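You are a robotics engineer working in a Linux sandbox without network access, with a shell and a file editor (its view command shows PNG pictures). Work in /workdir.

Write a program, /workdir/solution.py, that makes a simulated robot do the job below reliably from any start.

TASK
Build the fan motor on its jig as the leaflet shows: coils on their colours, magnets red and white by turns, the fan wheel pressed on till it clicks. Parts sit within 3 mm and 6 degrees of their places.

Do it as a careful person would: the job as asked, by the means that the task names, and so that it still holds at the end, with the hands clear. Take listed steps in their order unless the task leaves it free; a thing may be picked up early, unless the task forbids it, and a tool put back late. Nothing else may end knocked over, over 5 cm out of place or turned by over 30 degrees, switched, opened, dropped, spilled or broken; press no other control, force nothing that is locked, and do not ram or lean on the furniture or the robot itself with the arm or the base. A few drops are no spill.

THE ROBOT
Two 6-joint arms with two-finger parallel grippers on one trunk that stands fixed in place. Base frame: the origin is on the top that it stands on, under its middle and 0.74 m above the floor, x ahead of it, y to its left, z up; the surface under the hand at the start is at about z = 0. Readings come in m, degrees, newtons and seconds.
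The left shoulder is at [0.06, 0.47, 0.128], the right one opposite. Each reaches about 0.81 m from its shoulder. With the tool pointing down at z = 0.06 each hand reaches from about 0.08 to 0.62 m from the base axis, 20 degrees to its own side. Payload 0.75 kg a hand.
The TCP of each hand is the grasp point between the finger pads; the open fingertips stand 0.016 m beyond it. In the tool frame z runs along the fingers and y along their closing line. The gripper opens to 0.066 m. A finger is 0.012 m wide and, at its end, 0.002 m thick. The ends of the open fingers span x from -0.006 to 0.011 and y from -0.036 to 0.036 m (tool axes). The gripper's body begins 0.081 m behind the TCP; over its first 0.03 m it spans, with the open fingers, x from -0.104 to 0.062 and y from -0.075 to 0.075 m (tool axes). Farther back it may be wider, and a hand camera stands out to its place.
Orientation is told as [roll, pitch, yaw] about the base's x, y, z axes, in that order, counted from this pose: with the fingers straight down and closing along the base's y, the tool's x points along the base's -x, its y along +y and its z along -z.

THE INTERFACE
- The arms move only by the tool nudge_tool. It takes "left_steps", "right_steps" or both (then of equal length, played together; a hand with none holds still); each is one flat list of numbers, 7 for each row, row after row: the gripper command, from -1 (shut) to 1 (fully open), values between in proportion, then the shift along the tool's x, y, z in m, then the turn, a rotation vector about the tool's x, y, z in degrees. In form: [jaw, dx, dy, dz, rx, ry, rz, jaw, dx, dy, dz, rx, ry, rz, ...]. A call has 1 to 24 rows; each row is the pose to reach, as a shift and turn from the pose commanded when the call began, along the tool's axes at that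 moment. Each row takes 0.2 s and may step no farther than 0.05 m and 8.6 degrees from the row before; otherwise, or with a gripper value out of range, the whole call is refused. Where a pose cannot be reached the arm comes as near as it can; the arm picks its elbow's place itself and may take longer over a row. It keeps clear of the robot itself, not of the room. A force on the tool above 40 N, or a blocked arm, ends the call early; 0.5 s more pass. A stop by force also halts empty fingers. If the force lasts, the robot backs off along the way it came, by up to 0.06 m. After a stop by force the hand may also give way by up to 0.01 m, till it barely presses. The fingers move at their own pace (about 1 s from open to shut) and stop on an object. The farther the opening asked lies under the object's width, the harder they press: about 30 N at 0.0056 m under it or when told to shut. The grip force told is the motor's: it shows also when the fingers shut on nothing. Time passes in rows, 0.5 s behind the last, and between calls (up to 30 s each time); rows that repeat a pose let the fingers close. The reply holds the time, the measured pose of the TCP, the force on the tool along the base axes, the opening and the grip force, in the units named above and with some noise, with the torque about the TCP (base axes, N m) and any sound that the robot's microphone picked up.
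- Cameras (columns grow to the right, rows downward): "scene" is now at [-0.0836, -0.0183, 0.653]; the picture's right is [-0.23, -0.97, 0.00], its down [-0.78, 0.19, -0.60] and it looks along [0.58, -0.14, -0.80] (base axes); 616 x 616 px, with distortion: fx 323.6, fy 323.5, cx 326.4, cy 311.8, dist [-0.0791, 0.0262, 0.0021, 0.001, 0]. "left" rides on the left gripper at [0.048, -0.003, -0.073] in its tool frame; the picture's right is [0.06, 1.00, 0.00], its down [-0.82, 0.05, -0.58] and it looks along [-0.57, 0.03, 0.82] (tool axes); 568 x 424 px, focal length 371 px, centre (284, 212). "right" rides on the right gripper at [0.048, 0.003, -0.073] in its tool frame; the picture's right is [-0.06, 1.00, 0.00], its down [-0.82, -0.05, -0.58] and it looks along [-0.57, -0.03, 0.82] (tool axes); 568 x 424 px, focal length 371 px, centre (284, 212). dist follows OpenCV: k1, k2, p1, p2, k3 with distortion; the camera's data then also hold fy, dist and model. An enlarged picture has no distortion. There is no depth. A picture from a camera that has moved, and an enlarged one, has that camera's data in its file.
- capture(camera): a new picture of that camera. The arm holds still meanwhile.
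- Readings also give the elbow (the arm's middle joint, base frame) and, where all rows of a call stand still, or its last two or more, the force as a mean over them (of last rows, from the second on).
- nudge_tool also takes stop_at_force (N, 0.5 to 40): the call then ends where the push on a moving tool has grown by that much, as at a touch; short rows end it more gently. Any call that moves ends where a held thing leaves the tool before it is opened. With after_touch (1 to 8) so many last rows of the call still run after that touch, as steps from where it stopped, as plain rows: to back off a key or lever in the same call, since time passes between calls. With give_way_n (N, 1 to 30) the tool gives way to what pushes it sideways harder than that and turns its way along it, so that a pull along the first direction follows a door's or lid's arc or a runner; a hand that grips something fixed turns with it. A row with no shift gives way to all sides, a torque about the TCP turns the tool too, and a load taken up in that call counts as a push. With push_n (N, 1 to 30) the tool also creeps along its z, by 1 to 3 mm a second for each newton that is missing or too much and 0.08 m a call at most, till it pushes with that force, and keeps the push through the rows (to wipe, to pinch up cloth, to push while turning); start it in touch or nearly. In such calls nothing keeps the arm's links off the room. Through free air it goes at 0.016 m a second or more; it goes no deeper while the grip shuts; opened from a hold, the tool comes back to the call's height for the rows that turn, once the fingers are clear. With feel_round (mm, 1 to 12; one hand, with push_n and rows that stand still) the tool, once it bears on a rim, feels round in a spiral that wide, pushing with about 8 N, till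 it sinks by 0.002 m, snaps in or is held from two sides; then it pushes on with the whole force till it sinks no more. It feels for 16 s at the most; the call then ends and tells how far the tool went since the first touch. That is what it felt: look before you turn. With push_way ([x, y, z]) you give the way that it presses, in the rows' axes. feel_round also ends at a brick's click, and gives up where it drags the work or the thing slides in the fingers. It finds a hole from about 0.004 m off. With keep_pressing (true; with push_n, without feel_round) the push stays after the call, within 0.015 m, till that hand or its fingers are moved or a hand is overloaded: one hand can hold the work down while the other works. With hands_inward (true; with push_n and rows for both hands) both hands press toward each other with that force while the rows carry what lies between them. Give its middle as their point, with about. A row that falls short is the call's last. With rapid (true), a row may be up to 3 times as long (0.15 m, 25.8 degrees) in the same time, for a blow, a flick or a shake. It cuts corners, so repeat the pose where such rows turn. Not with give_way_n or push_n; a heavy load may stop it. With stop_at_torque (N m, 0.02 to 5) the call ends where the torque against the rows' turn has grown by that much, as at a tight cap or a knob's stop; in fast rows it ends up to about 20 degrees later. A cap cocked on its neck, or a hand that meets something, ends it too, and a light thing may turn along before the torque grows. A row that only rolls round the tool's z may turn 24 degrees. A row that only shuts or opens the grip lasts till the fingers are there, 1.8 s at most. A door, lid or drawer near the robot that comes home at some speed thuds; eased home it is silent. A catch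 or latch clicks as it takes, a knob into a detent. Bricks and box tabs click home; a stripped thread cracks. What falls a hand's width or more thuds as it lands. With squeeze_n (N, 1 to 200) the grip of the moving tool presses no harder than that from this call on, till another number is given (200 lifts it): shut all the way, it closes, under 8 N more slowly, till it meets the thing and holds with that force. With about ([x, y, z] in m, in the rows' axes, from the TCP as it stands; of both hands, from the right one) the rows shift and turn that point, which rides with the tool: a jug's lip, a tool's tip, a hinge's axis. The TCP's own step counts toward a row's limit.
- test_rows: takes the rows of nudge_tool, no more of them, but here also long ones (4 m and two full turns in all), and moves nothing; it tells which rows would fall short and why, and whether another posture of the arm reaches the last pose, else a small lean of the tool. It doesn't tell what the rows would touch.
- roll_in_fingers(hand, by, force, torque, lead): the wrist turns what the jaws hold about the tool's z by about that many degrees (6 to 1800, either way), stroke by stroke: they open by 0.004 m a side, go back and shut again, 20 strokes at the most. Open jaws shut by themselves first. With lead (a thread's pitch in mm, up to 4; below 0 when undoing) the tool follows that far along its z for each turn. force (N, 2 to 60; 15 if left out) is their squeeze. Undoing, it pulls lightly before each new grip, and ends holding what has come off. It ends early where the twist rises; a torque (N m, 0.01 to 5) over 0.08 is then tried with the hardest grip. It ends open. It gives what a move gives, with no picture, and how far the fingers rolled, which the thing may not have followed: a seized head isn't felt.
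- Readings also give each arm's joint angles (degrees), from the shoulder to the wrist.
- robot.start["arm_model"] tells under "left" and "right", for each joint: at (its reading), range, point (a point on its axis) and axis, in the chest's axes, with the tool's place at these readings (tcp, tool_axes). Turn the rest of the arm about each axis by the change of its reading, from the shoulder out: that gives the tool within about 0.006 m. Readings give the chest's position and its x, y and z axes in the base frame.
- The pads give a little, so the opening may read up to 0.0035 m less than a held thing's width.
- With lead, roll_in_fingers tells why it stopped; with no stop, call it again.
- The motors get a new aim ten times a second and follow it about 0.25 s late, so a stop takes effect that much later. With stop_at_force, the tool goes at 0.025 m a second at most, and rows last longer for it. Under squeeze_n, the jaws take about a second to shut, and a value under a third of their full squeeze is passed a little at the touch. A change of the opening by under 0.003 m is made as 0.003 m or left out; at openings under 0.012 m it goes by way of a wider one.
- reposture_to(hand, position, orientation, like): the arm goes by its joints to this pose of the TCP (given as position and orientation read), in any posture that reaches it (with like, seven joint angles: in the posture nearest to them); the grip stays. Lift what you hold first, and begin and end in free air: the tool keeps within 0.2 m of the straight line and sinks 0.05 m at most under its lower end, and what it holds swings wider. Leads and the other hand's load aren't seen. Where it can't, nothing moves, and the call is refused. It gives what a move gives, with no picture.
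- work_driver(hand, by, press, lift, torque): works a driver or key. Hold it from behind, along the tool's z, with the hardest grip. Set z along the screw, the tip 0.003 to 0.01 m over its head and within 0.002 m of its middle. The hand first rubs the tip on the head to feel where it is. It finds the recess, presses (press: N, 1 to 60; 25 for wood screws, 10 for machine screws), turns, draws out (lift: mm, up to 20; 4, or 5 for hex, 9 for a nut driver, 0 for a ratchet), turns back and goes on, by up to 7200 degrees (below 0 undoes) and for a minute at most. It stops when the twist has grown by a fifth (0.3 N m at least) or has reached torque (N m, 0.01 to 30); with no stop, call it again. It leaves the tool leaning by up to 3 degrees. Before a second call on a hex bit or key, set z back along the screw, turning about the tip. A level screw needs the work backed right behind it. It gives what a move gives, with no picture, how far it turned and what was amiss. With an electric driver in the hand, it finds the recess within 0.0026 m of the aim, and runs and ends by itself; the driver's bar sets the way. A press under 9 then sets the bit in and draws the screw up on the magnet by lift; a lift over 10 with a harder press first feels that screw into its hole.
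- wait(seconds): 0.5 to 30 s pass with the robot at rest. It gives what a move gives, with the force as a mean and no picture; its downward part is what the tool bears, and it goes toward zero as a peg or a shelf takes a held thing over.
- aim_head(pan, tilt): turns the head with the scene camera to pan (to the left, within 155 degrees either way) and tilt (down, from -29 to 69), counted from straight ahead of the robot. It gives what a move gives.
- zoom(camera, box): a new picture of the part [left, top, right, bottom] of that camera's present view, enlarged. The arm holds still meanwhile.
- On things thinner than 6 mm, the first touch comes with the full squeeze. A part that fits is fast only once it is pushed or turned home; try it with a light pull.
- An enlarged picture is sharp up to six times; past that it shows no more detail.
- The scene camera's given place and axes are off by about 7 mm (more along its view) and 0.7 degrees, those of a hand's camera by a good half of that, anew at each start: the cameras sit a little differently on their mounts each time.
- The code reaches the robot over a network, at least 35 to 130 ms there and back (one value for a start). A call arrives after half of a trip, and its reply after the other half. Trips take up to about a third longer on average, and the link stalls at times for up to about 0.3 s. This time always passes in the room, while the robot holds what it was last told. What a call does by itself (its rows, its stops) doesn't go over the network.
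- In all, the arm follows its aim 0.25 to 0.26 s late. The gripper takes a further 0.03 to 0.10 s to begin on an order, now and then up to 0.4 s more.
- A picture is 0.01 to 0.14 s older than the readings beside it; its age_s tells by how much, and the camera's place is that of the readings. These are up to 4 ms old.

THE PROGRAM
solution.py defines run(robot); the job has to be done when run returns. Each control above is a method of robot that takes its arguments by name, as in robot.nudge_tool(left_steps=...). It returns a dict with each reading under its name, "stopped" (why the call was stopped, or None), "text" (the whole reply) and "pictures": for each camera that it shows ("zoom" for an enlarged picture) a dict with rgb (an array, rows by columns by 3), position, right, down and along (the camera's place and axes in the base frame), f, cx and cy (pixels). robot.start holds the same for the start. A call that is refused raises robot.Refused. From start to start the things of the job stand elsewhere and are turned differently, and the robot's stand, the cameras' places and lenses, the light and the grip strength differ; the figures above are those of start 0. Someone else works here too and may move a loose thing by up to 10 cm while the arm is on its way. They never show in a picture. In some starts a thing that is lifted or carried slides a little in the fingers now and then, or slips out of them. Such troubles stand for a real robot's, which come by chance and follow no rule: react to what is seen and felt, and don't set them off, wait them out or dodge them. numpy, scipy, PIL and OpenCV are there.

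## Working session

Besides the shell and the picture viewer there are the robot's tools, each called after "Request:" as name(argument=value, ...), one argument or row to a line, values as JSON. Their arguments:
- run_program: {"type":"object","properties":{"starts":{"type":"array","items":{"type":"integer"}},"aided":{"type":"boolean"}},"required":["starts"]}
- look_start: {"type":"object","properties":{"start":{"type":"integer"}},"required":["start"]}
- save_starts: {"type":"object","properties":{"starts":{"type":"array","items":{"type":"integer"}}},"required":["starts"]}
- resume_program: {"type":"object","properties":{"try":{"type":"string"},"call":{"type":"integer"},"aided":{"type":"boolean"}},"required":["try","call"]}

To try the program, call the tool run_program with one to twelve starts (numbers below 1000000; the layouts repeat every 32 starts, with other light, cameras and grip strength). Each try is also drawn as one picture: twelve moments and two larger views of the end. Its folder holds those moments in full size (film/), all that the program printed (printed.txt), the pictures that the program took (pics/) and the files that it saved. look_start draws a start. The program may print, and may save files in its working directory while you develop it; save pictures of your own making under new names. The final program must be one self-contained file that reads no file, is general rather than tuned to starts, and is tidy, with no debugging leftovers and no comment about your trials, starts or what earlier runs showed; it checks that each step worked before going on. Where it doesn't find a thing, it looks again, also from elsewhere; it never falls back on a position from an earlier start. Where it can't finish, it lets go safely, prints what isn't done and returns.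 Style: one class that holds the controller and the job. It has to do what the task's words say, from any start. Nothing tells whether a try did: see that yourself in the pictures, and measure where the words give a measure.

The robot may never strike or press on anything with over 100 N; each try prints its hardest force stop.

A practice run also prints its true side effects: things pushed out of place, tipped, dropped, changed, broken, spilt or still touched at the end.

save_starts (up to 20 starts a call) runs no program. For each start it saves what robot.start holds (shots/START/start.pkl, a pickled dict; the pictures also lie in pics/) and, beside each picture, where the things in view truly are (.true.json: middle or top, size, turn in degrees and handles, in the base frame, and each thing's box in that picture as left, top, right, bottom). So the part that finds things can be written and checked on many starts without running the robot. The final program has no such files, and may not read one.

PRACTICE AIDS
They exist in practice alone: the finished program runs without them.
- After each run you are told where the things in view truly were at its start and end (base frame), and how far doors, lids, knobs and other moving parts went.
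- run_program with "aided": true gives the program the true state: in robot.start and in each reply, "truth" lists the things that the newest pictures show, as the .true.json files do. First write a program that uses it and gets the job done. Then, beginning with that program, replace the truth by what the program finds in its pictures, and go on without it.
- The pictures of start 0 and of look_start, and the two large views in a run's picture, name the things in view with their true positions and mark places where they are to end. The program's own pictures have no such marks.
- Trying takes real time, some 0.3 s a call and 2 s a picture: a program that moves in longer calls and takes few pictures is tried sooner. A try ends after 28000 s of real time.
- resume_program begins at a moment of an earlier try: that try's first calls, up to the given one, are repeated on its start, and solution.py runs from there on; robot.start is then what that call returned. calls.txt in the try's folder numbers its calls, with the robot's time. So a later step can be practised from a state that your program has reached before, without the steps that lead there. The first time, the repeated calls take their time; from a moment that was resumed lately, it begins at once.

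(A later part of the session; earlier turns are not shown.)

```bash
cd /workdir && cat src/c_parts.py src/d_motion.py
```

```text
# ---------------------------------------------------------------- the parts

PEGS = [0.038 * direction(180 + 40 * k) for k in range(9)]
PEG_COLOURS = ["red", "yellow", "blue"] * 3
POCKETS = [0.038 * direction(30 + 60 * k) for k in range(6)]
POCKET_COLOURS = ["red", "white"] * 3
PINS = [(-0.047, -0.047), (-0.047, 0.047)]
JIG_TOP, BOARD_TOP, BOSS_TOP = 0.012, 0.005, 0.023


def part_model(kind, edges, solids, radius, level, colour, patch, grip=(0, 0), period=0, solid=False,
               clarity=1.0):
    """A part standing on z = 0.

    level: the height of its plainest edges; patch: (radius, height) of a ring in its colour;
    grip: (width, height) for the fingertips; period: the turn after which it looks the same;
    solid: it has no hole in its top; clarity: the share of its edges that glare leaves visible.
    """
    edges = np.vstack(edges)
    height = edges[:, 2].max()
    return NS(kind=kind, edges=edges, solids=solids, radius=radius, height=height, length=height, level=level,
              colour=colour, patch=patch, width=grip[0], grip=grip[1], period=period, solid=solid,
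              clarity=clarity, small=radius < 0.02, lying=False)


def coil(colour):
    return part_model(
        f"{colour} coil",
        [circle(0.0103, 0.01555, colour, 48, FAR_SIDE), circle(0.0104, 0.01435, colour, 48, NEAR_SIDE, 0.5),
         circle(0.00497, 0.01535, "dark", 24), circle(0.0106, 0.0003, colour, 48, NEAR_SIDE)],
        [(0, 0, 0.0098, 0.001, 0.014)], 0.0104, 0.0155, colour, (0.0078, 0.0155), (0.0208, 0.007))


def magnet(colour):
    return part_model(
        f"{colour} magnet",
        [circle(0.0098, 0.0141, colour, 32, FAR_SIDE), circle(0.0098, 0.0141, "any", 48, FAR_SIDE),
         circle(0.0097, 0.0139, "any", 48, NEAR_SIDE, 0.4),
         circle(0.01, 0.0012, colour.replace("white", "any"), 48, NEAR_SIDE)],
        [(0, 0, 0.0093, 0.002, 0.013)], 0.01, 0.014, colour, (0.0082, 0.014), (0.02, 0.0075), solid=True)


def bearing():
    return part_model(
        "bearing",
        [circle(0.0096, 0.012, "dark", 48), circle(0.00574, 0.012, "white", 32),
         circle(0.0046, 0.012, "dark", 24), circle(0.0108, 0.0118, "any", 48, weight=0.5),
         circle(0.0107, 0.0007, "any", 48, NEAR_SIDE, 0.5)],
        [(0, 0, 0.0102, 0.0013, 0.011)], 0.011, 0.012, "grey", (0.0078, 0.012), (0.022, 0.006), clarity=0.82)


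def lying(model):
    """A small part on its side, its axis along x. Its edges stay in its own axes."""
    radius, ends, colour = model.width / 2, model.edges.copy(), model.colour
    ends[:, WEIGHT] = 1
    if colour == "white":   # its face is in shade now
        ends[:, CUE], colour = CUES["any"], "grey"
    sides = [line(radius * out + 0.001 * UP, radius * out + (model.length - 0.001) * UP, -out, "any", 10, OUTLINE)
             for out in map(direction, range(0, 360, 12))]
    return NS(**{**vars(model), "edges": np.vstack([ends] + sides), "solids": [], "lying": True,
                 "radius": 0.013, "height": model.width, "level": radius, "grip": 0.0065, "period": 180,
                 "colour": colour, "patch": (model.patch[0], model.length - 0.0006)})


def board():
    edges = [rectangle(0.056, 0.056, BOARD_TOP, "green", 24, FAR_SIDE), rectangle(0.056, 0.056, 0, "green", 24, NEAR_SIDE),
             circle(0.0079, 0.0218, "any", 24, weight=0.5), circle(0.003, 0.0345, "any", 12, weight=0.5)]
    edges += [circle(0.00355, BOARD_TOP, "dark", 16, at=hole) for hole in PINS]
    for peg, colour in zip(PEGS, PEG_COLOURS):
        edges += [circle(0.0075, 0.0051, colour + " on green", 24, at=peg),
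                  circle(0.0033, 0.0204, "any", 12, at=peg, weight=0.5)]
    solids = [(x, y, 0.0048, BOARD_TOP, 0.0194) for x, y, _ in PEGS]
    solids += [(0, 0, 0.0078, BOARD_TOP, 0.0208), (0, 0, 0.0042, BOARD_TOP, 0.0335),
               (0.045, 0.045, 0.011, BOARD_TOP, 0.013), (0, 0, 0.055, 0.0005, 0.0045)]
    return part_model("stator board", edges, solids, 0.076, BOARD_TOP, "green", (0.02, BOARD_TOP),
                      (0.0158, 0.010), 360)


def rotor():
    edges = [circle(0.052, 0.007, "white", 72, FAR_SIDE), circle(0.052, 0.007, "any", 72, NEAR_SIDE, 0.5),
             circle(0.0137, 0.0274, "any", 32), circle(0.015, 0.0258, "any", 32, NEAR_SIDE, 0.5)]
    edges += [circle(0.01054, 0.007, "dark", 24, at=pocket) for pocket in POCKETS]
    return part_model("rotor disc", edges, [(0, 0, 0.0148, 0.007, 0.0252), (0, 0, 0.0515, 0, 0.0065)],
                      0.052, 0.007, "grey", (0.022, 0.007), (0.03, 0.015), 60)


def fan():
    edges = [circle(0.0522, 0.0021, "orange", 72, FAR_SIDE), circle(0.0522, 0.001, "orange", 72, NEAR_SIDE),
             circle(0.0165, 0.025, "any", 48)]
    for angle in range(-5, 355, 40):
        root, tip = 0.0356 * direction(angle - 15) + 0.0145 * UP, 0.05 * direction(angle) + 0.0145 * UP
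        across = np.cross(UP, tip - root) / norm(tip - root)
        edges += [line(root - 0.0008 * way, tip - 0.0008 * way, way, "any", 4, weight=0.5)
                  for way in (across, -across)]
    return part_model("fan wheel", edges, [(0, 0, 0.0183, 0.002, 0.023), (0, 0, 0.0515, 0.0013, 0.0018)],
                      0.052, 0.002, "orange", (0.012, 0.025), (0.037, 0.013), 40, clarity=0.88)


def jig():
    foot = rectangle(0.068, 0.085, 0, "dark", 50, NEAR_SIDE)
    unlettered = (foot[:, 0] > -0.067) | (abs(foot[:, 1]) > 0.04)
    edges = [rectangle(0.068, 0.085, 0.0104, "dark", 50, FAR_SIDE), foot[unlettered]]
    for screw in ((x, y) for x in (-0.059, 0.059) for y in (-0.076, 0.076)):
        edges += [circle(0.0039, 0.0128, "white", 16, at=screw), circle(0.00175, 0.0128, "dark", 8, at=screw)]
    edges += [circle(0.0016, 0.0225, "any", 8, at=pin) for pin in PINS]
    solids = [(x, y, 0.003, JIG_TOP, 0.02) for x, y in PINS] + [(0, 0, 0.066, 0.001, 0.01)]
    solids += [(x, y, 0.028, 0.001, 0.01) for x in (-0.039, 0.039) for y in (-0.056, 0.056)]
    return part_model("jig", edges, solids, 0.109, JIG_TOP, "grey", (0.03, JIG_TOP), period=360)


MODELS = {model.kind: model for model in (jig(), board(), coil("red"), coil("yellow"), coil("blue"), bearing(),
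                                          rotor(), magnet("red"), magnet("white"), fan())}
SHAPES = [*MODELS.values(), *(lying(model) for model in MODELS.values() if model.small)]
TIPPED_UP = pose(0.007 * UP, rot_y(65))     # from here a part that lay drops onto its end

# The leaflet's steps: the part, what it goes on, its seat there, how deep it slides in, and
# how high above the seat it may come to a stop without having met the rim.
STEPS = [NS(kind="stator board", base="jig", seat=upright(0, 0, JIG_TOP), depth=0.0115, snag=0.004)]
STEPS += [NS(kind=f"{colour} coil", base="stator board", seat=pose(peg + BOARD_TOP * UP), depth=0.0154, snag=0.009)
          for colour in ("red", "yellow", "blue") for peg, ring in zip(PEGS, PEG_COLOURS) if ring == colour]
STEPS += [NS(kind=kind, base="stator board", seat=upright(0, 0, BOSS_TOP), depth=depth, snag=0.006)
          for kind, depth in (("bearing", 0.0115), ("rotor disc", 0.012))]
STEPS += [NS(kind=f"{colour} magnet", base="rotor disc", seat=pose(pocket + 0.003 * UP), depth=0.004, snag=0.0023)
          for colour in ("red", "white") for pocket, wanted in zip(POCKETS, POCKET_COLOURS) if wanted == colour]
STEPS += [NS(kind="fan wheel", base="rotor disc", seat=upright(0, 0, 0.019), depth=0.0085, snag=0.004)]
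# Where a part is tried, one after the other, as long as it meets the rim of its place: how far
# aside, and at what angle from the way to the shoulder. A sinking hand tends to drift outward.
TRIES = [(0, 0), (0.0012, 0), (0.0024, 0), (0.0016, 70), (0.0016, -70), (0.0014, 180),
         (0.0028, 45), (0.0028, -45), (0.0026, 135), (0.0026, -135)]


# ---------------------------------------------------------------- the hand

# Cuts through a finger, in the tool frame: z, least and greatest x, inner and outer face.
FINGER = np.array([(0.0170, -0.0002, 0.0095, 0.0000, 0.0019), (-0.0120, -0.0108, 0.0155, 0.0029, 0.0142),
                   (-0.0300, -0.0174, 0.0192, 0.0047, 0.0218), (-0.0600, -0.0290, 0.0255, 0.0078, 0.0345)])
BODY = np.array([(x, sign * y, z) for x, y in ((-0.104, 0), (-0.104, 0.03), (-0.04, 0.075), (0.03, 0.075),
                                               (0.062, 0.03), (0.062, 0))
                 for sign in (-1, 1) for z in (-0.081, -0.14)])
# The robot's own parts, as upright cylinders: x, y, radius, top.
ROBOT = np.array([(0, 0, 0.06, 0.02), (0, 0, 0.035, 1.0)] + [
    (x, y, radius, top) for x, y, _ in SHOULDER.values()
    for radius, top in ((0.105, 0.012), (0.08, 0.3))])


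def finger_points(gap, sign, heights):
    """Points round one finger at these places along the tool's z."""
    points = []
    for z in heights:
        least, greatest, inner, outer = (np.interp(-z, -FINGER[:, 0], FINGER[:, k]) for k in range(1, 5))
        points += [(x, sign * (gap / 2 + y), z) for x in np.linspace(least, greatest, 4) for y in (inner, outer)]
    return np.array(points)


def hand_points(gap):
    heights = (0.017, 0.013, 0.009, 0.004, -0.002, -0.012, -0.03, -0.06)
    return np.vstack([BODY, finger_points(gap, -1, heights), finger_points(gap, 1, heights)])


def fingers(gap):
    """The fingers' outline as the hand camera sees it."""
    edges = []
    for sign in (-1, 1):
        near, far, back, outer, flank = np.array(
            [(0.00946, 0.00004, 0.01728), (-0.00017, -0.00017, 0.01679), (-0.0174, 0.00471, -0.03),
             (0.00946, 0.00189, 0.01728), (0.01549, 0.01419, -0.012)]) * (1, sign, 1) + (0, sign * gap / 2, 0)
        edges += [line(near, far, (0, sign, 0), "dark", 12), line(far, back, (0, sign, 0), "dark", 20),
                  line(outer, flank, (-1, 0, 0), "dark", 20)]
    return NS(edges=np.vstack(edges), solids=[], radius=0.05, level=0.017, clarity=1.0, small=False, lying=False)


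def touch_pose(place, heading, lean):
    """The tool pose that has the fingertips at a place."""
    axes = tool_axes(heading, lean)
    return pose(place - axes @ TIP, axes)


def grip_pose(model, T, heading, lean):
    """The tool pose that has the fingertips at the part's grip."""
    return T @ touch_pose(model.grip * UP, heading - yaw_of(T), lean)


class FanMotorBuilder:
    """The controller of both arms and the job that they do."""

    def __init__(self, robot):
        self.robot = robot
        self.arms = [NS(side=side, calibration=np.zeros(17), covariance=np.diag(CALIBRATION_SIGMA ** 2),
                        bias=np.zeros(6), opening=MAX_GAP, held=None, parked=False, calibrated=False)
                     for side in SHOULDER]
        self.loose = []     # the parts that are neither in a hand nor in their seats
        self.built = []     # the jig, and the parts that were seen in their seats
        self.failed_grips = []
        self.mirages = []   # parts that were seen from afar but are not there
        self.fallen = False     # whether a part may have fallen on its side
        self.clicked = False
        self.overview = None    # the head's whole view, as it is aimed now
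        self.take_readings(robot.start)
        for arm in self.arms:
            arm.command = forward(arm.side, arm.q)
            arm.given_mount = inv(arm.command) @ camera_pose(robot.start["pictures"][arm.side])
            arm.mount = arm.given_mount

    # ------------------------------------------------------------ moving

    def take_readings(self, reply):
        for arm in self.arms:
            turn = Rotation.from_euler("xyz", reply[f"{arm.side}_orientation"], degrees=True)
            arm.q = inverse(arm.side, pose(reply[f"{arm.side}_position"], turn.as_matrix() @ FINGERS_DOWN))
            arm.gap = reply[f"{arm.side}_finger_gap"]
            arm.joints = reply[f"{arm.side}_joint angles"]
        self.clicked |= bool(re.search("heard:.*(snap|click)", reply.get("text", "")))
        return reply

    @staticmethod
    def tool(arm):
        return true_pose(arm.side, arm.calibration, arm.q)

    def other(self, arm):
        return self.arms[arm is self.arms[0]]

    def nearer_arm(self, place):
        return self.arms[int(place[1] < 0)]

    @staticmethod
    def lost_hold(arm):
        return arm.held and arm.gap < arm.held.model.width - 0.007

    def reposture(self, arm, command):
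        """Goes to a pose given outright, after which the commanded pose is known again."""
        angles = Rotation.from_matrix(command[:3, :3] @ FINGERS_DOWN).as_euler("xyz", degrees=True)
        self.take_readings(self.robot.reposture_to(hand=arm.side, position=command[:3, 3].tolist(),
                                                   orientation=angles.tolist(), like=list(arm.joints)))
        arm.command = command

    def draw_back(self, arm):
        """Lifts the hand clear after trouble, when the commanded pose may not be what was sent."""
        q = joints_for(arm.side, arm.calibration, shifted(self.tool(arm), 0.03 * UP))
        try:
            self.reposture(arm, command_for(arm.side, q, FRICTION * np.sign(q - arm.q)))
        except self.robot.Refused:
            self.reposture(arm, self.rest_pose(arm))

    @staticmethod
    def rows(arm, commands):
        """The rows for commanded poses; their turns run on past half a turn without a jump."""
        rows, last = [], np.zeros(3)
        for command in commands:
            step = difference(inv(arm.command) @ command, np.eye(4))
            turn = np.degrees(step[3:])
            other_way = turn * (1 - 360 / max(norm(turn), 1))
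            last = turn if norm(turn - last) < max(norm(other_way - last), 90) else other_way
            rows += [2 * arm.opening / MAX_GAP - 1, *step[:3].tolist(), *last.tolist()]
        return {f"{arm.side}_steps": rows}

    def in_reach(self, arm, path):
        """Asks the robot whether it would go through these true poses, if need be with the arms parked."""
        for to_park in (None, self.other(arm), arm):
            if to_park:
                self.park(to_park)
            stations = [arm.q] + [joints_for(arm.side, arm.calibration, T) for T in path]
            commands = [command_for(arm.side, q, arm.bias) for start, end in zip(stations, stations[1:])
                        for q in np.linspace(start, end, 7)[1:]]
            if "fall short" not in self.robot.test_rows(**self.rows(arm, commands))["text"]:
                return True
        return False

    def send(self, arm, commands):
        """Plays commanded poses as rows, split up where they step too far."""
        commands = list(commands)
        while commands:
            chunk, last = [], arm.command
            while commands and len(chunk) < 24:
                step = difference(commands[0], last)
                count = int(max(norm(step[:3]) / 0.048, np.degrees(norm(step[3:])) / 8.3)) + 1
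                last = commands.pop(0) if count == 1 else changed(last, step / count)
                chunk.append(last)
            reply = self.take_readings(self.robot.nudge_tool(**self.rows(arm, chunk)))
            arm.command, arm.parked = chunk[-1], False
            if reply["stopped"]:
                arm.command = forward(arm.side, arm.q)
                raise RuntimeError(f"the {arm.side} arm was stopped: {reply['stopped']}")
            if "out of reach" in reply["text"]:
                self.reposture(arm, command_for(arm.side, arm.q))
        if self.lost_hold(arm):
            raise RuntimeError(f"the {arm.held.kind} slipped out of the {arm.side} hand")

    def follow(self, arm, path, free=True):
        """Leads the tool through true poses, commanding ahead by each joint's sag and friction."""
        commands, last, start = [], arm.q, arm.q
        for T in path:
            q = joints_for(arm.side, arm.calibration, T)
            way = np.clip((q - last) / DEAD_ZONE, -1, 1)
            aim = q + SAG * load(q) + arm.bias + FRICTION * way
            commands.append(forward(arm.side, aim))
            last = q
        self.send(arm, commands)
        if free:
            lag = aim - arm.q - SAG * load(arm.q) - arm.bias
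            slid = (abs(way) == 1) & ((arm.q - start) * way > DEAD_ZONE)
            surprise = np.where(slid, lag - FRICTION * way, lag - lag.clip(-FRICTION, FRICTION))
            arm.bias = arm.bias + 0.2 * surprise.clip(-0.6, 0.6)

    def move(self, arm, goal, pace=0.025, free=True):
        """A straight move, by at most pace metres a row."""
        start = self.tool(arm)
        step = difference(goal, start)
        count = int(max(norm(step[:3]) / pace, np.degrees(norm(step[3:])) / 6)) + 1
        self.follow(arm, [changed(start, step * (k + 1) / count) for k in range(count)], free)

    def miss(self, arm, goal):
        """How far the fingertips are from where the goal has them."""
        return apply(self.tool(arm), TIP) - apply(goal, TIP)

    def settle(self, arm, goal, level, height, pace=0.015):
        """Moves to the goal and corrects till the level and the height are within tolerance."""
        for attempt in range(10):
            miss, ease = self.miss(arm, goal), 1 + 0.08 * attempt
            if norm(miss[:2]) < level * ease and abs(miss[2]) < height * ease:
                return
            self.move(arm, goal, pace)
        if norm(self.miss(arm, goal)) > 0.006:
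            raise RuntimeError(f"the {arm.side} hand does not get to its place")

    def safe_height(self, arm):
        """The height at which the fingertips, and what they hold, pass over everything."""
        tops = [thing.T[2, 3] + thing.model.height for thing in self.built + self.loose]
        return max(tops + [0.035]) + 0.02 + (arm.held.model.grip if arm.held else 0)

    def rise(self, arm, height):
        T = self.tool(arm)
        short = height - apply(T, TIP)[2]
        if short > 0.004:
            self.move(arm, shifted(T, short * UP), 0.015)

    def travel(self, arm, goal):
        """Rises, leads the wrist straight across but not close by the shoulder, and comes down."""
        self.park(self.other(arm))
        safe, shoulder = self.safe_height(arm), SHOULDER[arm.side][:2]
        if apart(self.tool(arm), goal) < 0.03 and norm(difference(goal, self.tool(arm))[3:]) < 0.2:
            return self.move(arm, goal)
        self.rise(arm, safe)
        ends = []
        for T in (self.tool(arm), goal):
            wrist, heading = (T[:3, 3] - HAND * T[:3, 2])[:2] - shoulder, bearing_of(np.cross(T[:3, 1], UP))
            lean = Rotation.from_matrix(rot_z(-heading) @ T[:3, :3] @ FINGERS_DOWN).as_rotvec()
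            ends.append(np.r_[wrist, max(apply(T, TIP)[2], safe), wrapped(heading - bearing_of(wrist)), lean])
        nearest = min(norm(ends[0][:2]), norm(ends[1][:2]), 0.3)
        change = ends[1] - ends[0]
        turn = abs(change[3] + wrapped(bearing_of(ends[1]) - bearing_of(ends[0])))
        count = int(max(norm(change[:3]) / 0.03, turn / 6, np.degrees(norm(change[4:])) / 5)) + 1
        path = []
        for k in range(count):
            state = ends[0] + change * (k + 1) / count
            wrist = state[:2] * max(1, nearest / norm(state[:2]))
            axes = rot_z(bearing_of(wrist) + state[3]) @ Rotation.from_rotvec(state[4:]).as_matrix() @ FINGERS_DOWN
            path.append(pose(np.r_[shoulder + wrist + HAND * axes[:2, 2], state[2] - (axes @ TIP)[2]], axes))
        self.follow(arm, path)
        if self.miss(arm, goal)[2] > 0.004:
            self.move(arm, goal)

    @staticmethod
    def rest_pose(arm):
        return pose((0.33, SHOULDER[arm.side][1], 0.24), tool_axes(0, 0))

    def park(self, arm):
        if not arm.parked:
            self.rise(arm, 0.12)
            self.reposture(arm, self.rest_pose(arm))
            arm.parked = True

    def open_to(self, arm, opening):
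        """Sets the fingers while the arm keeps its command; 0 grips."""
        arm.opening = float(min(opening, MAX_GAP))
        self.send(arm, [arm.command])
```

```bash
cd /workdir && cat src/e_look.py src/f_plan.py
```

```text
    # ------------------------------------------------------------ looking

    def look(self, arm):
        """A picture from the hand's camera, placed by the arm's calibration, the fingers masked."""
        view = view_of(self.robot.capture(camera=arm.side)["pictures"][arm.side])
        arm.q = inverse(arm.side, view.T @ inv(arm.given_mount))
        view.T = arm.mount
        for sign in (-1, 1):
            outline = project(view, finger_points(arm.gap, sign, FINGER[:, 0])).round().astype(np.int32)
            cv2.fillConvexPoly(view.clear, cv2.convexHull(outline), 0)
        view.clear = cv2.erode(view.clear, np.ones((9, 9)))
        view.T = self.tool(arm) @ arm.mount
        return view

    def viewpoint(self, arm, tool, back):
        """A pose drawn back from a tool pose, from which the camera sees that place well."""
        T = tool @ pose((0.28 * back, 0, -back))
        return shifted(T, max(0, self.safe_height(arm) - apply(T, TIP)[2]) * UP)

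    def look_at(self, arm, place, heading, lean, back):
        arm.opening = MAX_GAP
        self.travel(arm, self.viewpoint(arm, touch_pose(place, heading, lean), back))
        return self.look(arm)

    def views_of(self, arm, place, back, short=0.0):
        """Pictures of a place from up to three sides, each taken when it is asked for; aimed so far short of it."""
        outward = place - SHOULDER[arm.side]
        far = norm(outward[:2]) > 0.55
        for turn, lean in ((0, 22), (24, 22), (-24, 22)) if far else ((0, 8), (60, 0), (-60, 0)):
            heading = bearing_of(outward) + turn
            aim = place - short * direction(heading)
            if self.strain(arm, self.viewpoint(arm, touch_pose(aim, heading, lean), back)) < np.inf:
                yield self.look_at(arm, aim, heading, lean, back)

    def calibrate_camera(self, arm):
        """Finds where the camera truly sits on the hand, from the fingers' outline."""
        sign = np.sign(SHOULDER[arm.side][1])
        for heading in (-50, -90, -20):
            self.travel(arm, pose((0.25, sign * 0.33, 0.17), tool_axes(sign * heading, -20)))
            found = NS(T=np.eye(4), covariance=spread(0.004, 0.004, 0.4, 0.4))
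            for gap, span in ((0.026, 0.012), (0.06, 0.002)):
                self.open_to(arm, gap)
                view = view_of(self.robot.capture(camera=arm.side)["pictures"][arm.side])
                view.T = arm.given_mount
                found = lock(view, fingers(arm.gap), found.T, found.covariance + spread(3e-4, 3e-4, 0, 0), span)
                if found.score < 0.6:
                    break
            else:
                arm.mount = inv(found.T) @ arm.given_mount
                return
        print(f"The {arm.side} camera does not find its fingers; its given place is used.")

    def calibrate(self, arm):
        """Fits the camera to the hand, and the arm to the jig."""
        self.calibrate_camera(arm)
        jig = self.built[0]
        for view in self.views_of(arm, apply(jig.T, 0.02 * UP), 0.12):
            arm.calibrated |= self.locate_built(arm, view, jig)
        if not arm.calibrated:
            raise RuntimeError(f"the {arm.side} camera does not find the jig")

    def around(self, arm, thing):
        """What may hide a thing from this arm's camera."""
        others = [other for other in self.built + self.loose if other is not thing and apart(other.T, thing.T) < 0.2]
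        if arm.held:
            others.append(NS(model=arm.held.model, T=self.tool(arm) @ arm.in_hand))
        return others

    def locate(self, arm, view, thing, slack, span, turns=(0,)):
        """Finds a thing, and shares its offset between its own place and the arm's calibration.

        slack is the covariance of the thing's pose. This is one step of a Kalman filter.
        """
        tool, steps = self.tool(arm), np.diag(CALIBRATION_SIGMA * 1e-3)
        lever = np.transpose([difference(tool @ inv(true_pose(arm.side, arm.calibration + step, arm.q)) @ thing.T,
                                         thing.T) / step.sum() for step in steps])
        noise = spread(2e-4, 5e-4, 1.5, 1) if thing.model.small else spread(1e-4, 2e-4, 0.15, 0.1)

        def seek(doubt):
            covariance = arm.covariance + np.diag(doubt * CALIBRATION_SIGMA) ** 2
            drift = lever @ covariance @ lever.T
            total, wider = drift + slack + noise, span + 2.5 * np.sqrt(np.diag(drift)[:2].max())
            return lock(view, thing.model, thing.T, total, wider, self.around(arm, thing), turns), covariance, total

        found, covariance, total = seek(0.03)
        if found.score < 0.75 and any(thing is other for other in self.built):  # the calibration may be wrong
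            anew = seek(0.5)
            if anew[0].score > max(found.score + 0.1, 0.7):
                found, covariance, total = anew
        if found.score < 0.5 or found.count < (60 if thing.kind == "jig" else 25):
            return False
        offset = np.linalg.solve(total, difference(found.T, thing.T))
        gain = covariance @ lever.T @ inv(total)
        arm.calibration = arm.calibration + covariance @ lever.T @ offset
        arm.covariance = covariance - gain @ (total - found.covariance) @ gain.T
        thing.T = changed(thing.T, slack @ offset)
        view.T = self.tool(arm) @ arm.mount
        return True

    def locate_loose(self, arm, view, part, roughly):
        level, span, turn = (0.012, 0.03, 6) if roughly else (0.001, 0.004, 1)
        height, tilt = (0.002, 3) if astray(part) else (2e-4, 0.1)
        turns = range(-18, 19, 3) if roughly and part.model.period else (0,)
        part.lost = not self.locate(arm, view, part, spread(level, height, tilt, turn), span, turns)
        if part.lost:
            raise RuntimeError(f"the {part.kind} is not where it was seen")

    def locate_neighbours(self, view, part):
        """Corrects the places of the small parts that stand round a part."""
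        others = [other for other in self.loose if other.model.small and other is not part and not astray(other)]
        models = [MODELS[kind] for kind in {other.kind for other in others}]
        found = recognise(view, models, part.T[:2, 3], part.model.radius + 0.05)
        for seen in distinct(found, self.built + without(self.loose, *others)):
            alike = [other for other in others if other.kind == seen.kind and apart(other.T, seen.T) < 0.12]
            if alike:
                known = min(alike, key=lambda other: apart(other.T, seen.T))
                known.T, others = seen.T, without(others, known)

    def locate_built(self, arm, view, thing):
        slack = {"jig": spread(0, 0, 0, 0), "stator board": spread(2e-4, 1e-4, 0.05, 0.2),
                 "rotor disc": spread(3e-4, 3e-4, 0.3, 6), "fan wheel": spread(3e-4, 5e-4, 0.3, 2)}[thing.kind]
        turns = range(-24, 25, 3) if thing.kind == "rotor disc" else (0,)
        if not self.locate(arm, view, thing, slack, 0.004, turns):
            return False
        for other in self.built:
            if other.model.small and other.step.base == thing.kind:
                other.T = thing.T @ other.step.seat
        return True

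    def locate_held(self, arm, view):
        """Measures how the held part lies in the fingers, in which it may have slid."""
        tool, model = self.tool(arm), arm.held.model
        if model.small:     # it lies in front of the fingers
            view = NS(**{**vars(view), "clear": np.ones_like(view.clear)})
        found = lock(view, model, tool @ arm.as_gripped, spread(0.002, 0.002, 3, 3), 0.006)
        if found.score < 0.7:
            slid = lock(view, model, tool @ arm.in_hand, spread(0.004, 0.004, 8, 4), 0.008)
            found = slid if slid.score > found.score + 0.1 else found
        if found.score > 0.45:
            arm.in_hand = inv(tool) @ found.T

    def locate_held_from_head(self, arm):
        """Measures a large held part against the jig and the board, which it hides from the hand's camera."""
        view = self.head_view(apply(self.built[0].T, 0.02 * UP), 0.13)
        doubts = (spread(0.008, 0.012, 0.5, 0.5), 0.012), (spread(0.002, 0.001, 0.3, 1), 0.004)
        for anchor, (covariance, span) in zip(self.built, doubts):
            found = lock(view, anchor.model, anchor.T, covariance, span, self.around(arm, anchor))
            if found.score < 0.5:
                return
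            view.T = anchor.T @ inv(found.T) @ view.T
        found = lock(view, arm.held.model, self.tool(arm) @ arm.in_hand, spread(0.0012, 0.0007, 0.5, 0.5), 0.008)
        if found.score > 0.25:
            arm.in_hand = inv(self.tool(arm)) @ found.T

    def confirm(self, arm, view, parts):
        """Counts those parts of one layer as built that the picture shows in their seats; returns the others."""
        base = self.in_build(parts[0].step.base)
        self.locate_built(arm, view, base if parts[0].model.small else self.built[0])
        for part in parts:
            seat, period = base.T @ part.step.seat, part.model.period
            seat = seat @ upright(0, 0, yaw=whole_turns(yaw_of(inv(seat) @ part.T), period))
            found = lock(view, part.model, seat, spread(0.002, 0.002, 3, 3), 0.004, self.around(arm, part))
            off = inv(seat) @ found.T
            if found.score > 0.62 and norm(off[:2, 3]) < 0.002 and abs(off[2, 3]) < 0.0025 and tilt_of(off) < 4:
                part.T = seat if part.model.small else found.T
                self.built, self.loose = self.built + [part], without(self.loose, part)
        return without(parts, *self.built)

    def inspect(self, parts):
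        """Makes sure that a layer's parts are still in their seats, before the next layer hides them."""
        self.built, self.loose = without(self.built, *parts), self.loose + parts
        place = apply(self.in_build(parts[0].step.base).T, 0.02 * UP)
        arm = self.nearer_arm(place)
        for view in self.views_of(arm, place, 0.08):
            parts = self.confirm(arm, view, parts)
            if not parts:
                return
        raise RuntimeError(f"a {parts[0].kind} is not in its seat")

    def hunt(self, part):
        """Looks from several sides for a part that fell or sits wrong, near where it last was."""
        place = np.r_[part.T[:2, 3], 0.02]
        arm, views = self.nearer_arm(place), []
        back, short = (0.1, 0.015) if part.model.small else (0.16, 0.04)
        for view in self.views_of(arm, place, back, short):
            if part.step and apart(part.T, self.built[0].T) < 0.08 and not self.confirm(arm, view, [part]):
                return
            views.append(view)
        self.loose, self.fallen = without(self.loose, part), True
        found = track_down(views, part.kind, place, self.around(arm, part))
        if found:
            found.fell = part.fell
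            self.loose.append(found)
        elif part.model.small and not part.fell:
            self.mirages.append(part)

    def head_view(self, place, span):
        """An enlarged picture from the head of what lies within a span round a place."""
        whole = self.overview
        size = np.array(whole.clear.shape[::-1])
        half = span * whole.f / apply(inv(whole.T), place)[2]
        middle = project(whole, place).clip(half, size - half)
        box = np.r_[middle - half, middle + half].tolist()
        return view_of(self.robot.zoom(camera="scene", box=box)["pictures"]["zoom"])

    def missing(self):
        """The kinds of the things whose places aren't known."""
        kinds = ["jig"] + [step.kind for step in STEPS]
        for thing in self.built + self.loose:
            kinds.remove(thing.kind)
        return kinds

    def sought(self):
        return [model for model in SHAPES if model.kind in self.missing() and (self.fallen or not model.lying)]

    def note(self, found):
        """Takes the best of the found things for the missing ones. Far out, only clear ones count."""
        for thing in distinct(found, self.built + self.loose):
            clear, (x, y) = thing.merit > (1.5 if thing.model.lying else 1.2), thing.T[:2, 3]
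            if (thing.kind in self.missing() and (clear or 0 < x < 0.46 and abs(y) < 0.58)
                    and clearance(thing.T[None, :3, 3], ROBOT) > 0
                    and not any(mirage.model is thing.model and overlap(thing, mirage) for mirage in self.mirages)):
                (self.built if thing.kind == "jig" else self.loose).append(thing)

    def survey(self):
        """Finds the jig and all that rests on the bench anew, from the head."""
        for arm in self.arms:
            self.park(arm)
        self.loose = list(filter(astray, self.loose))
        for pan in (0, 20, -20):
            if self.missing():
                self.robot.aim_head(pan=pan, tilt=62)
                self.overview = view_of(self.robot.capture(camera="scene")["pictures"]["scene"])
                self.note([thing for x, y in product((0.14, 0.44), (-0.45, -0.15, 0.15, 0.45))
                           for thing in recognise(self.head_view((x, y, 0), 0.23), self.sought(), (x, y), 0.2)])

    def comb(self, kind):
        """Searches with the hands for a part that the head doesn't see: on the jig, then on the bench."""
        self.hunt(thing_at(self.built[0].T, MODELS[kind], fell=True))
        self.mirages = []
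        for row, y in enumerate(np.arange(0.6, -0.61, -0.15)):
            for x in (0.08, 0.27, 0.46)[::-1 if row % 2 else 1]:
                if any(part.kind == kind for part in self.loose):
                    return
                place = np.array([x, y, 0])
                for view in islice(self.views_of(self.nearer_arm(place), place, 0.14), 1):
                    self.note(recognise(view, self.sought(), place[:2], 0.16))

    # ------------------------------------------------------------ planning

    def obstacles(self, part):
        """The bench and everything on it but the part, as upright cylinders (x, y, radius, top)."""
        rims = [(*other.T[:2, 3], other.model.radius + 0.0025,
                 other.T[2, 3] + other.model.height * (1 if other.model.small else 0.6) - 0.001)
                for other in without(self.loose, part)]
        return np.vstack([cylinders_of(without(self.built + self.loose, part)), *rims]) + (0, 0, 0.0005, 0.001)

    def wall(self, T, part):
        """How far ahead the bench is sure to be free of the leaflet, with a part standing at T."""
        return max(self.built[0].T[0, 3] + 0.13, T[0, 3] + part.model.radius + 0.02)

    def strain(self, arm, T):
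        """What a tool pose costs the arm: much near the end of its reach and its joints' limits."""
        q = joints_for(arm.side, arm.calibration, T)
        if not (36 < q[2] < 170 and -80 < q[1] < 66 and abs(q[3]) < 75 and 15 < q[4] < 118 and abs(q[5]) < 160):
            return np.inf
        return (max(0, 62 - q[2]) / 15) ** 2 + (q[3] / 45) ** 2 + (q[5] / 120) ** 2

    def crowding(self, arm, T, points, obstacles, wall):
        """What a tool pose costs in nearness to the things, the robot and the leaflet behind."""
        points = apply(T, points)
        to_things = clearance(points, obstacles)
        to_robot = clearance(points - arm.calibration[8:11], ROBOT)
        to_wall = wall - (points[:, 0] - 0.6 * points[:, 2]).max()
        return ((max(0, 0.004 - to_things) / 0.0012) ** 2 + (max(0, 0.02 - to_robot) / 0.008) ** 2
                + (max(0, 0.01 - to_wall) / 0.01) ** 2)

    def grips(self, arm, part, T, headings, lean, opening, lifts=(0,)):
        """For each heading, the cost of holding the part at T, and the lift that makes it least."""
        points, obstacles = hand_points(part.model.width + opening), self.obstacles(part)
        wall = self.wall(T, part)
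        result = np.tile([np.inf, 0], (len(headings), 1))
        for row, heading in zip(result, headings):
            tool = grip_pose(part.model, T, heading, lean)
            strain = max(self.strain(arm, tool), self.strain(arm, shifted(tool, (0.085 - tool[2, 3]) * UP)))
            if strain < np.inf:
                row[:] = min((strain + lift / 0.005 + self.crowding(arm, shifted(tool, lift * UP), points, obstacles, wall),
                              lift) for lift in lifts)
        return result.T

    def ways(self, part, start, goal, depth=0.0):
        """Arms, leans and headings that take a part from start to goal, the cheapest first."""
        headings = np.arange(-180, 180, 10)
        turn = wrapped(yaw_of(goal) - yaw_of(start)) if part.model.period else 0
        fits = (headings[:, None] - headings) % (part.model.period or 10) == 0
        lifts = np.arange(0, max(depth - 0.005, 0.001), 0.003)
        ways = [NS(cost=np.inf)]
        for lean in (0, 8, -10, 15, -20, 21, 27, -30, 33):
            for arm in self.arms:
                pick, _ = self.grips(arm, part, start, headings, lean, PICK_ROOM)
                if pick.min() + (lean / 18) ** 2 >= ways[0].cost + 2:
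                    continue
                place, lift = self.grips(arm, part, goal, headings + turn, lean, RELEASE_ROOM, lifts)
                costs = np.where(fits, pick[:, None] + place + (lean / 18) ** 2, np.inf)
                ways += [NS(cost=costs[i, j], arm=arm, part=part, lean=lean, pick=headings[i],
                            place=headings[j] + turn, lift=lift[j]) for i, j in enumerate(costs.argmin(1))]
                ways.sort(key=lambda way: way.cost)
        return ways

    def best_of(self, ways):
        """The cheapest of the ways that the robot agrees to and that has not failed before."""
        for way in sorted((way for way in ways if way.cost < np.inf), key=lambda way: way.cost)[:40]:
            grip = grip_pose(way.part.model, way.part.T, way.pick, way.lean)
            if any(norm(difference(grip, T) * (30, 30, 30, 2, 2, 2)) < 0.5 for T in self.failed_grips):
                continue
            margin = 0.012 * direction(bearing_of(SHOULDER[way.arm.side] - grip[:3, 3])) - 0.008 * UP
            if self.in_reach(way.arm, [self.viewpoint(way.arm, grip, 0.06), shifted(grip, margin)]):
                return way
        return NS(cost=np.inf)

    def plan(self, part, goal, depth=0.0):
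        return self.best_of(self.ways(part, part.T, goal, depth))

    @staticmethod
    def feasible(plan, part):
        if plan.cost == np.inf:
            raise RuntimeError(f"no hand has a way to handle the {part.kind}")
        return plan

    def free_spots(self, part, near):
        """Places on the bench, well apart and with room for the part, the nearest to a point first."""
        things = [(*thing.T[:2, 3], thing.model.radius, 1) for thing in self.built + self.loose if thing is not part]
        cylinders = np.vstack([things, ROBOT + (0, 0, 0.04, 1)])
        grid = np.array([(x, y, 0) for x in np.arange(0.1, 0.45, 0.01) for y in np.arange(-0.4, 0.41, 0.01)])
        room = np.array([clearance(point[None], cylinders) for point in grid]) - part.model.radius
        merit = np.minimum(room, 0.035) - 0.05 * norm(grid[:, :2] - near, axis=1) - (room < 0.003)
        spots = []
        while merit.max() > -0.5 and len(spots) < 5:
            spots.append(grid[merit.argmax(), :2])
            merit[norm(grid[:, :2] - spots[-1], axis=1) < 0.08] = -1
        return spots

    def stopover(self, part, goal, depth):
        """The cheapest place to set a part down and grip it anew on its way to the goal."""
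        options = [NS(cost=np.inf)]
        for spot in self.free_spots(part, (0.2, 0))[:3]:
            for yaw in range(0, part.model.period or 1, 60):
                T = upright(*spot, 0, yaw)
                options.append(NS(T=T, cost=self.ways(part, part.T, T)[0].cost + self.ways(part, T, goal, depth)[0].cost))
        return min(options, key=lambda option: option.cost)
```

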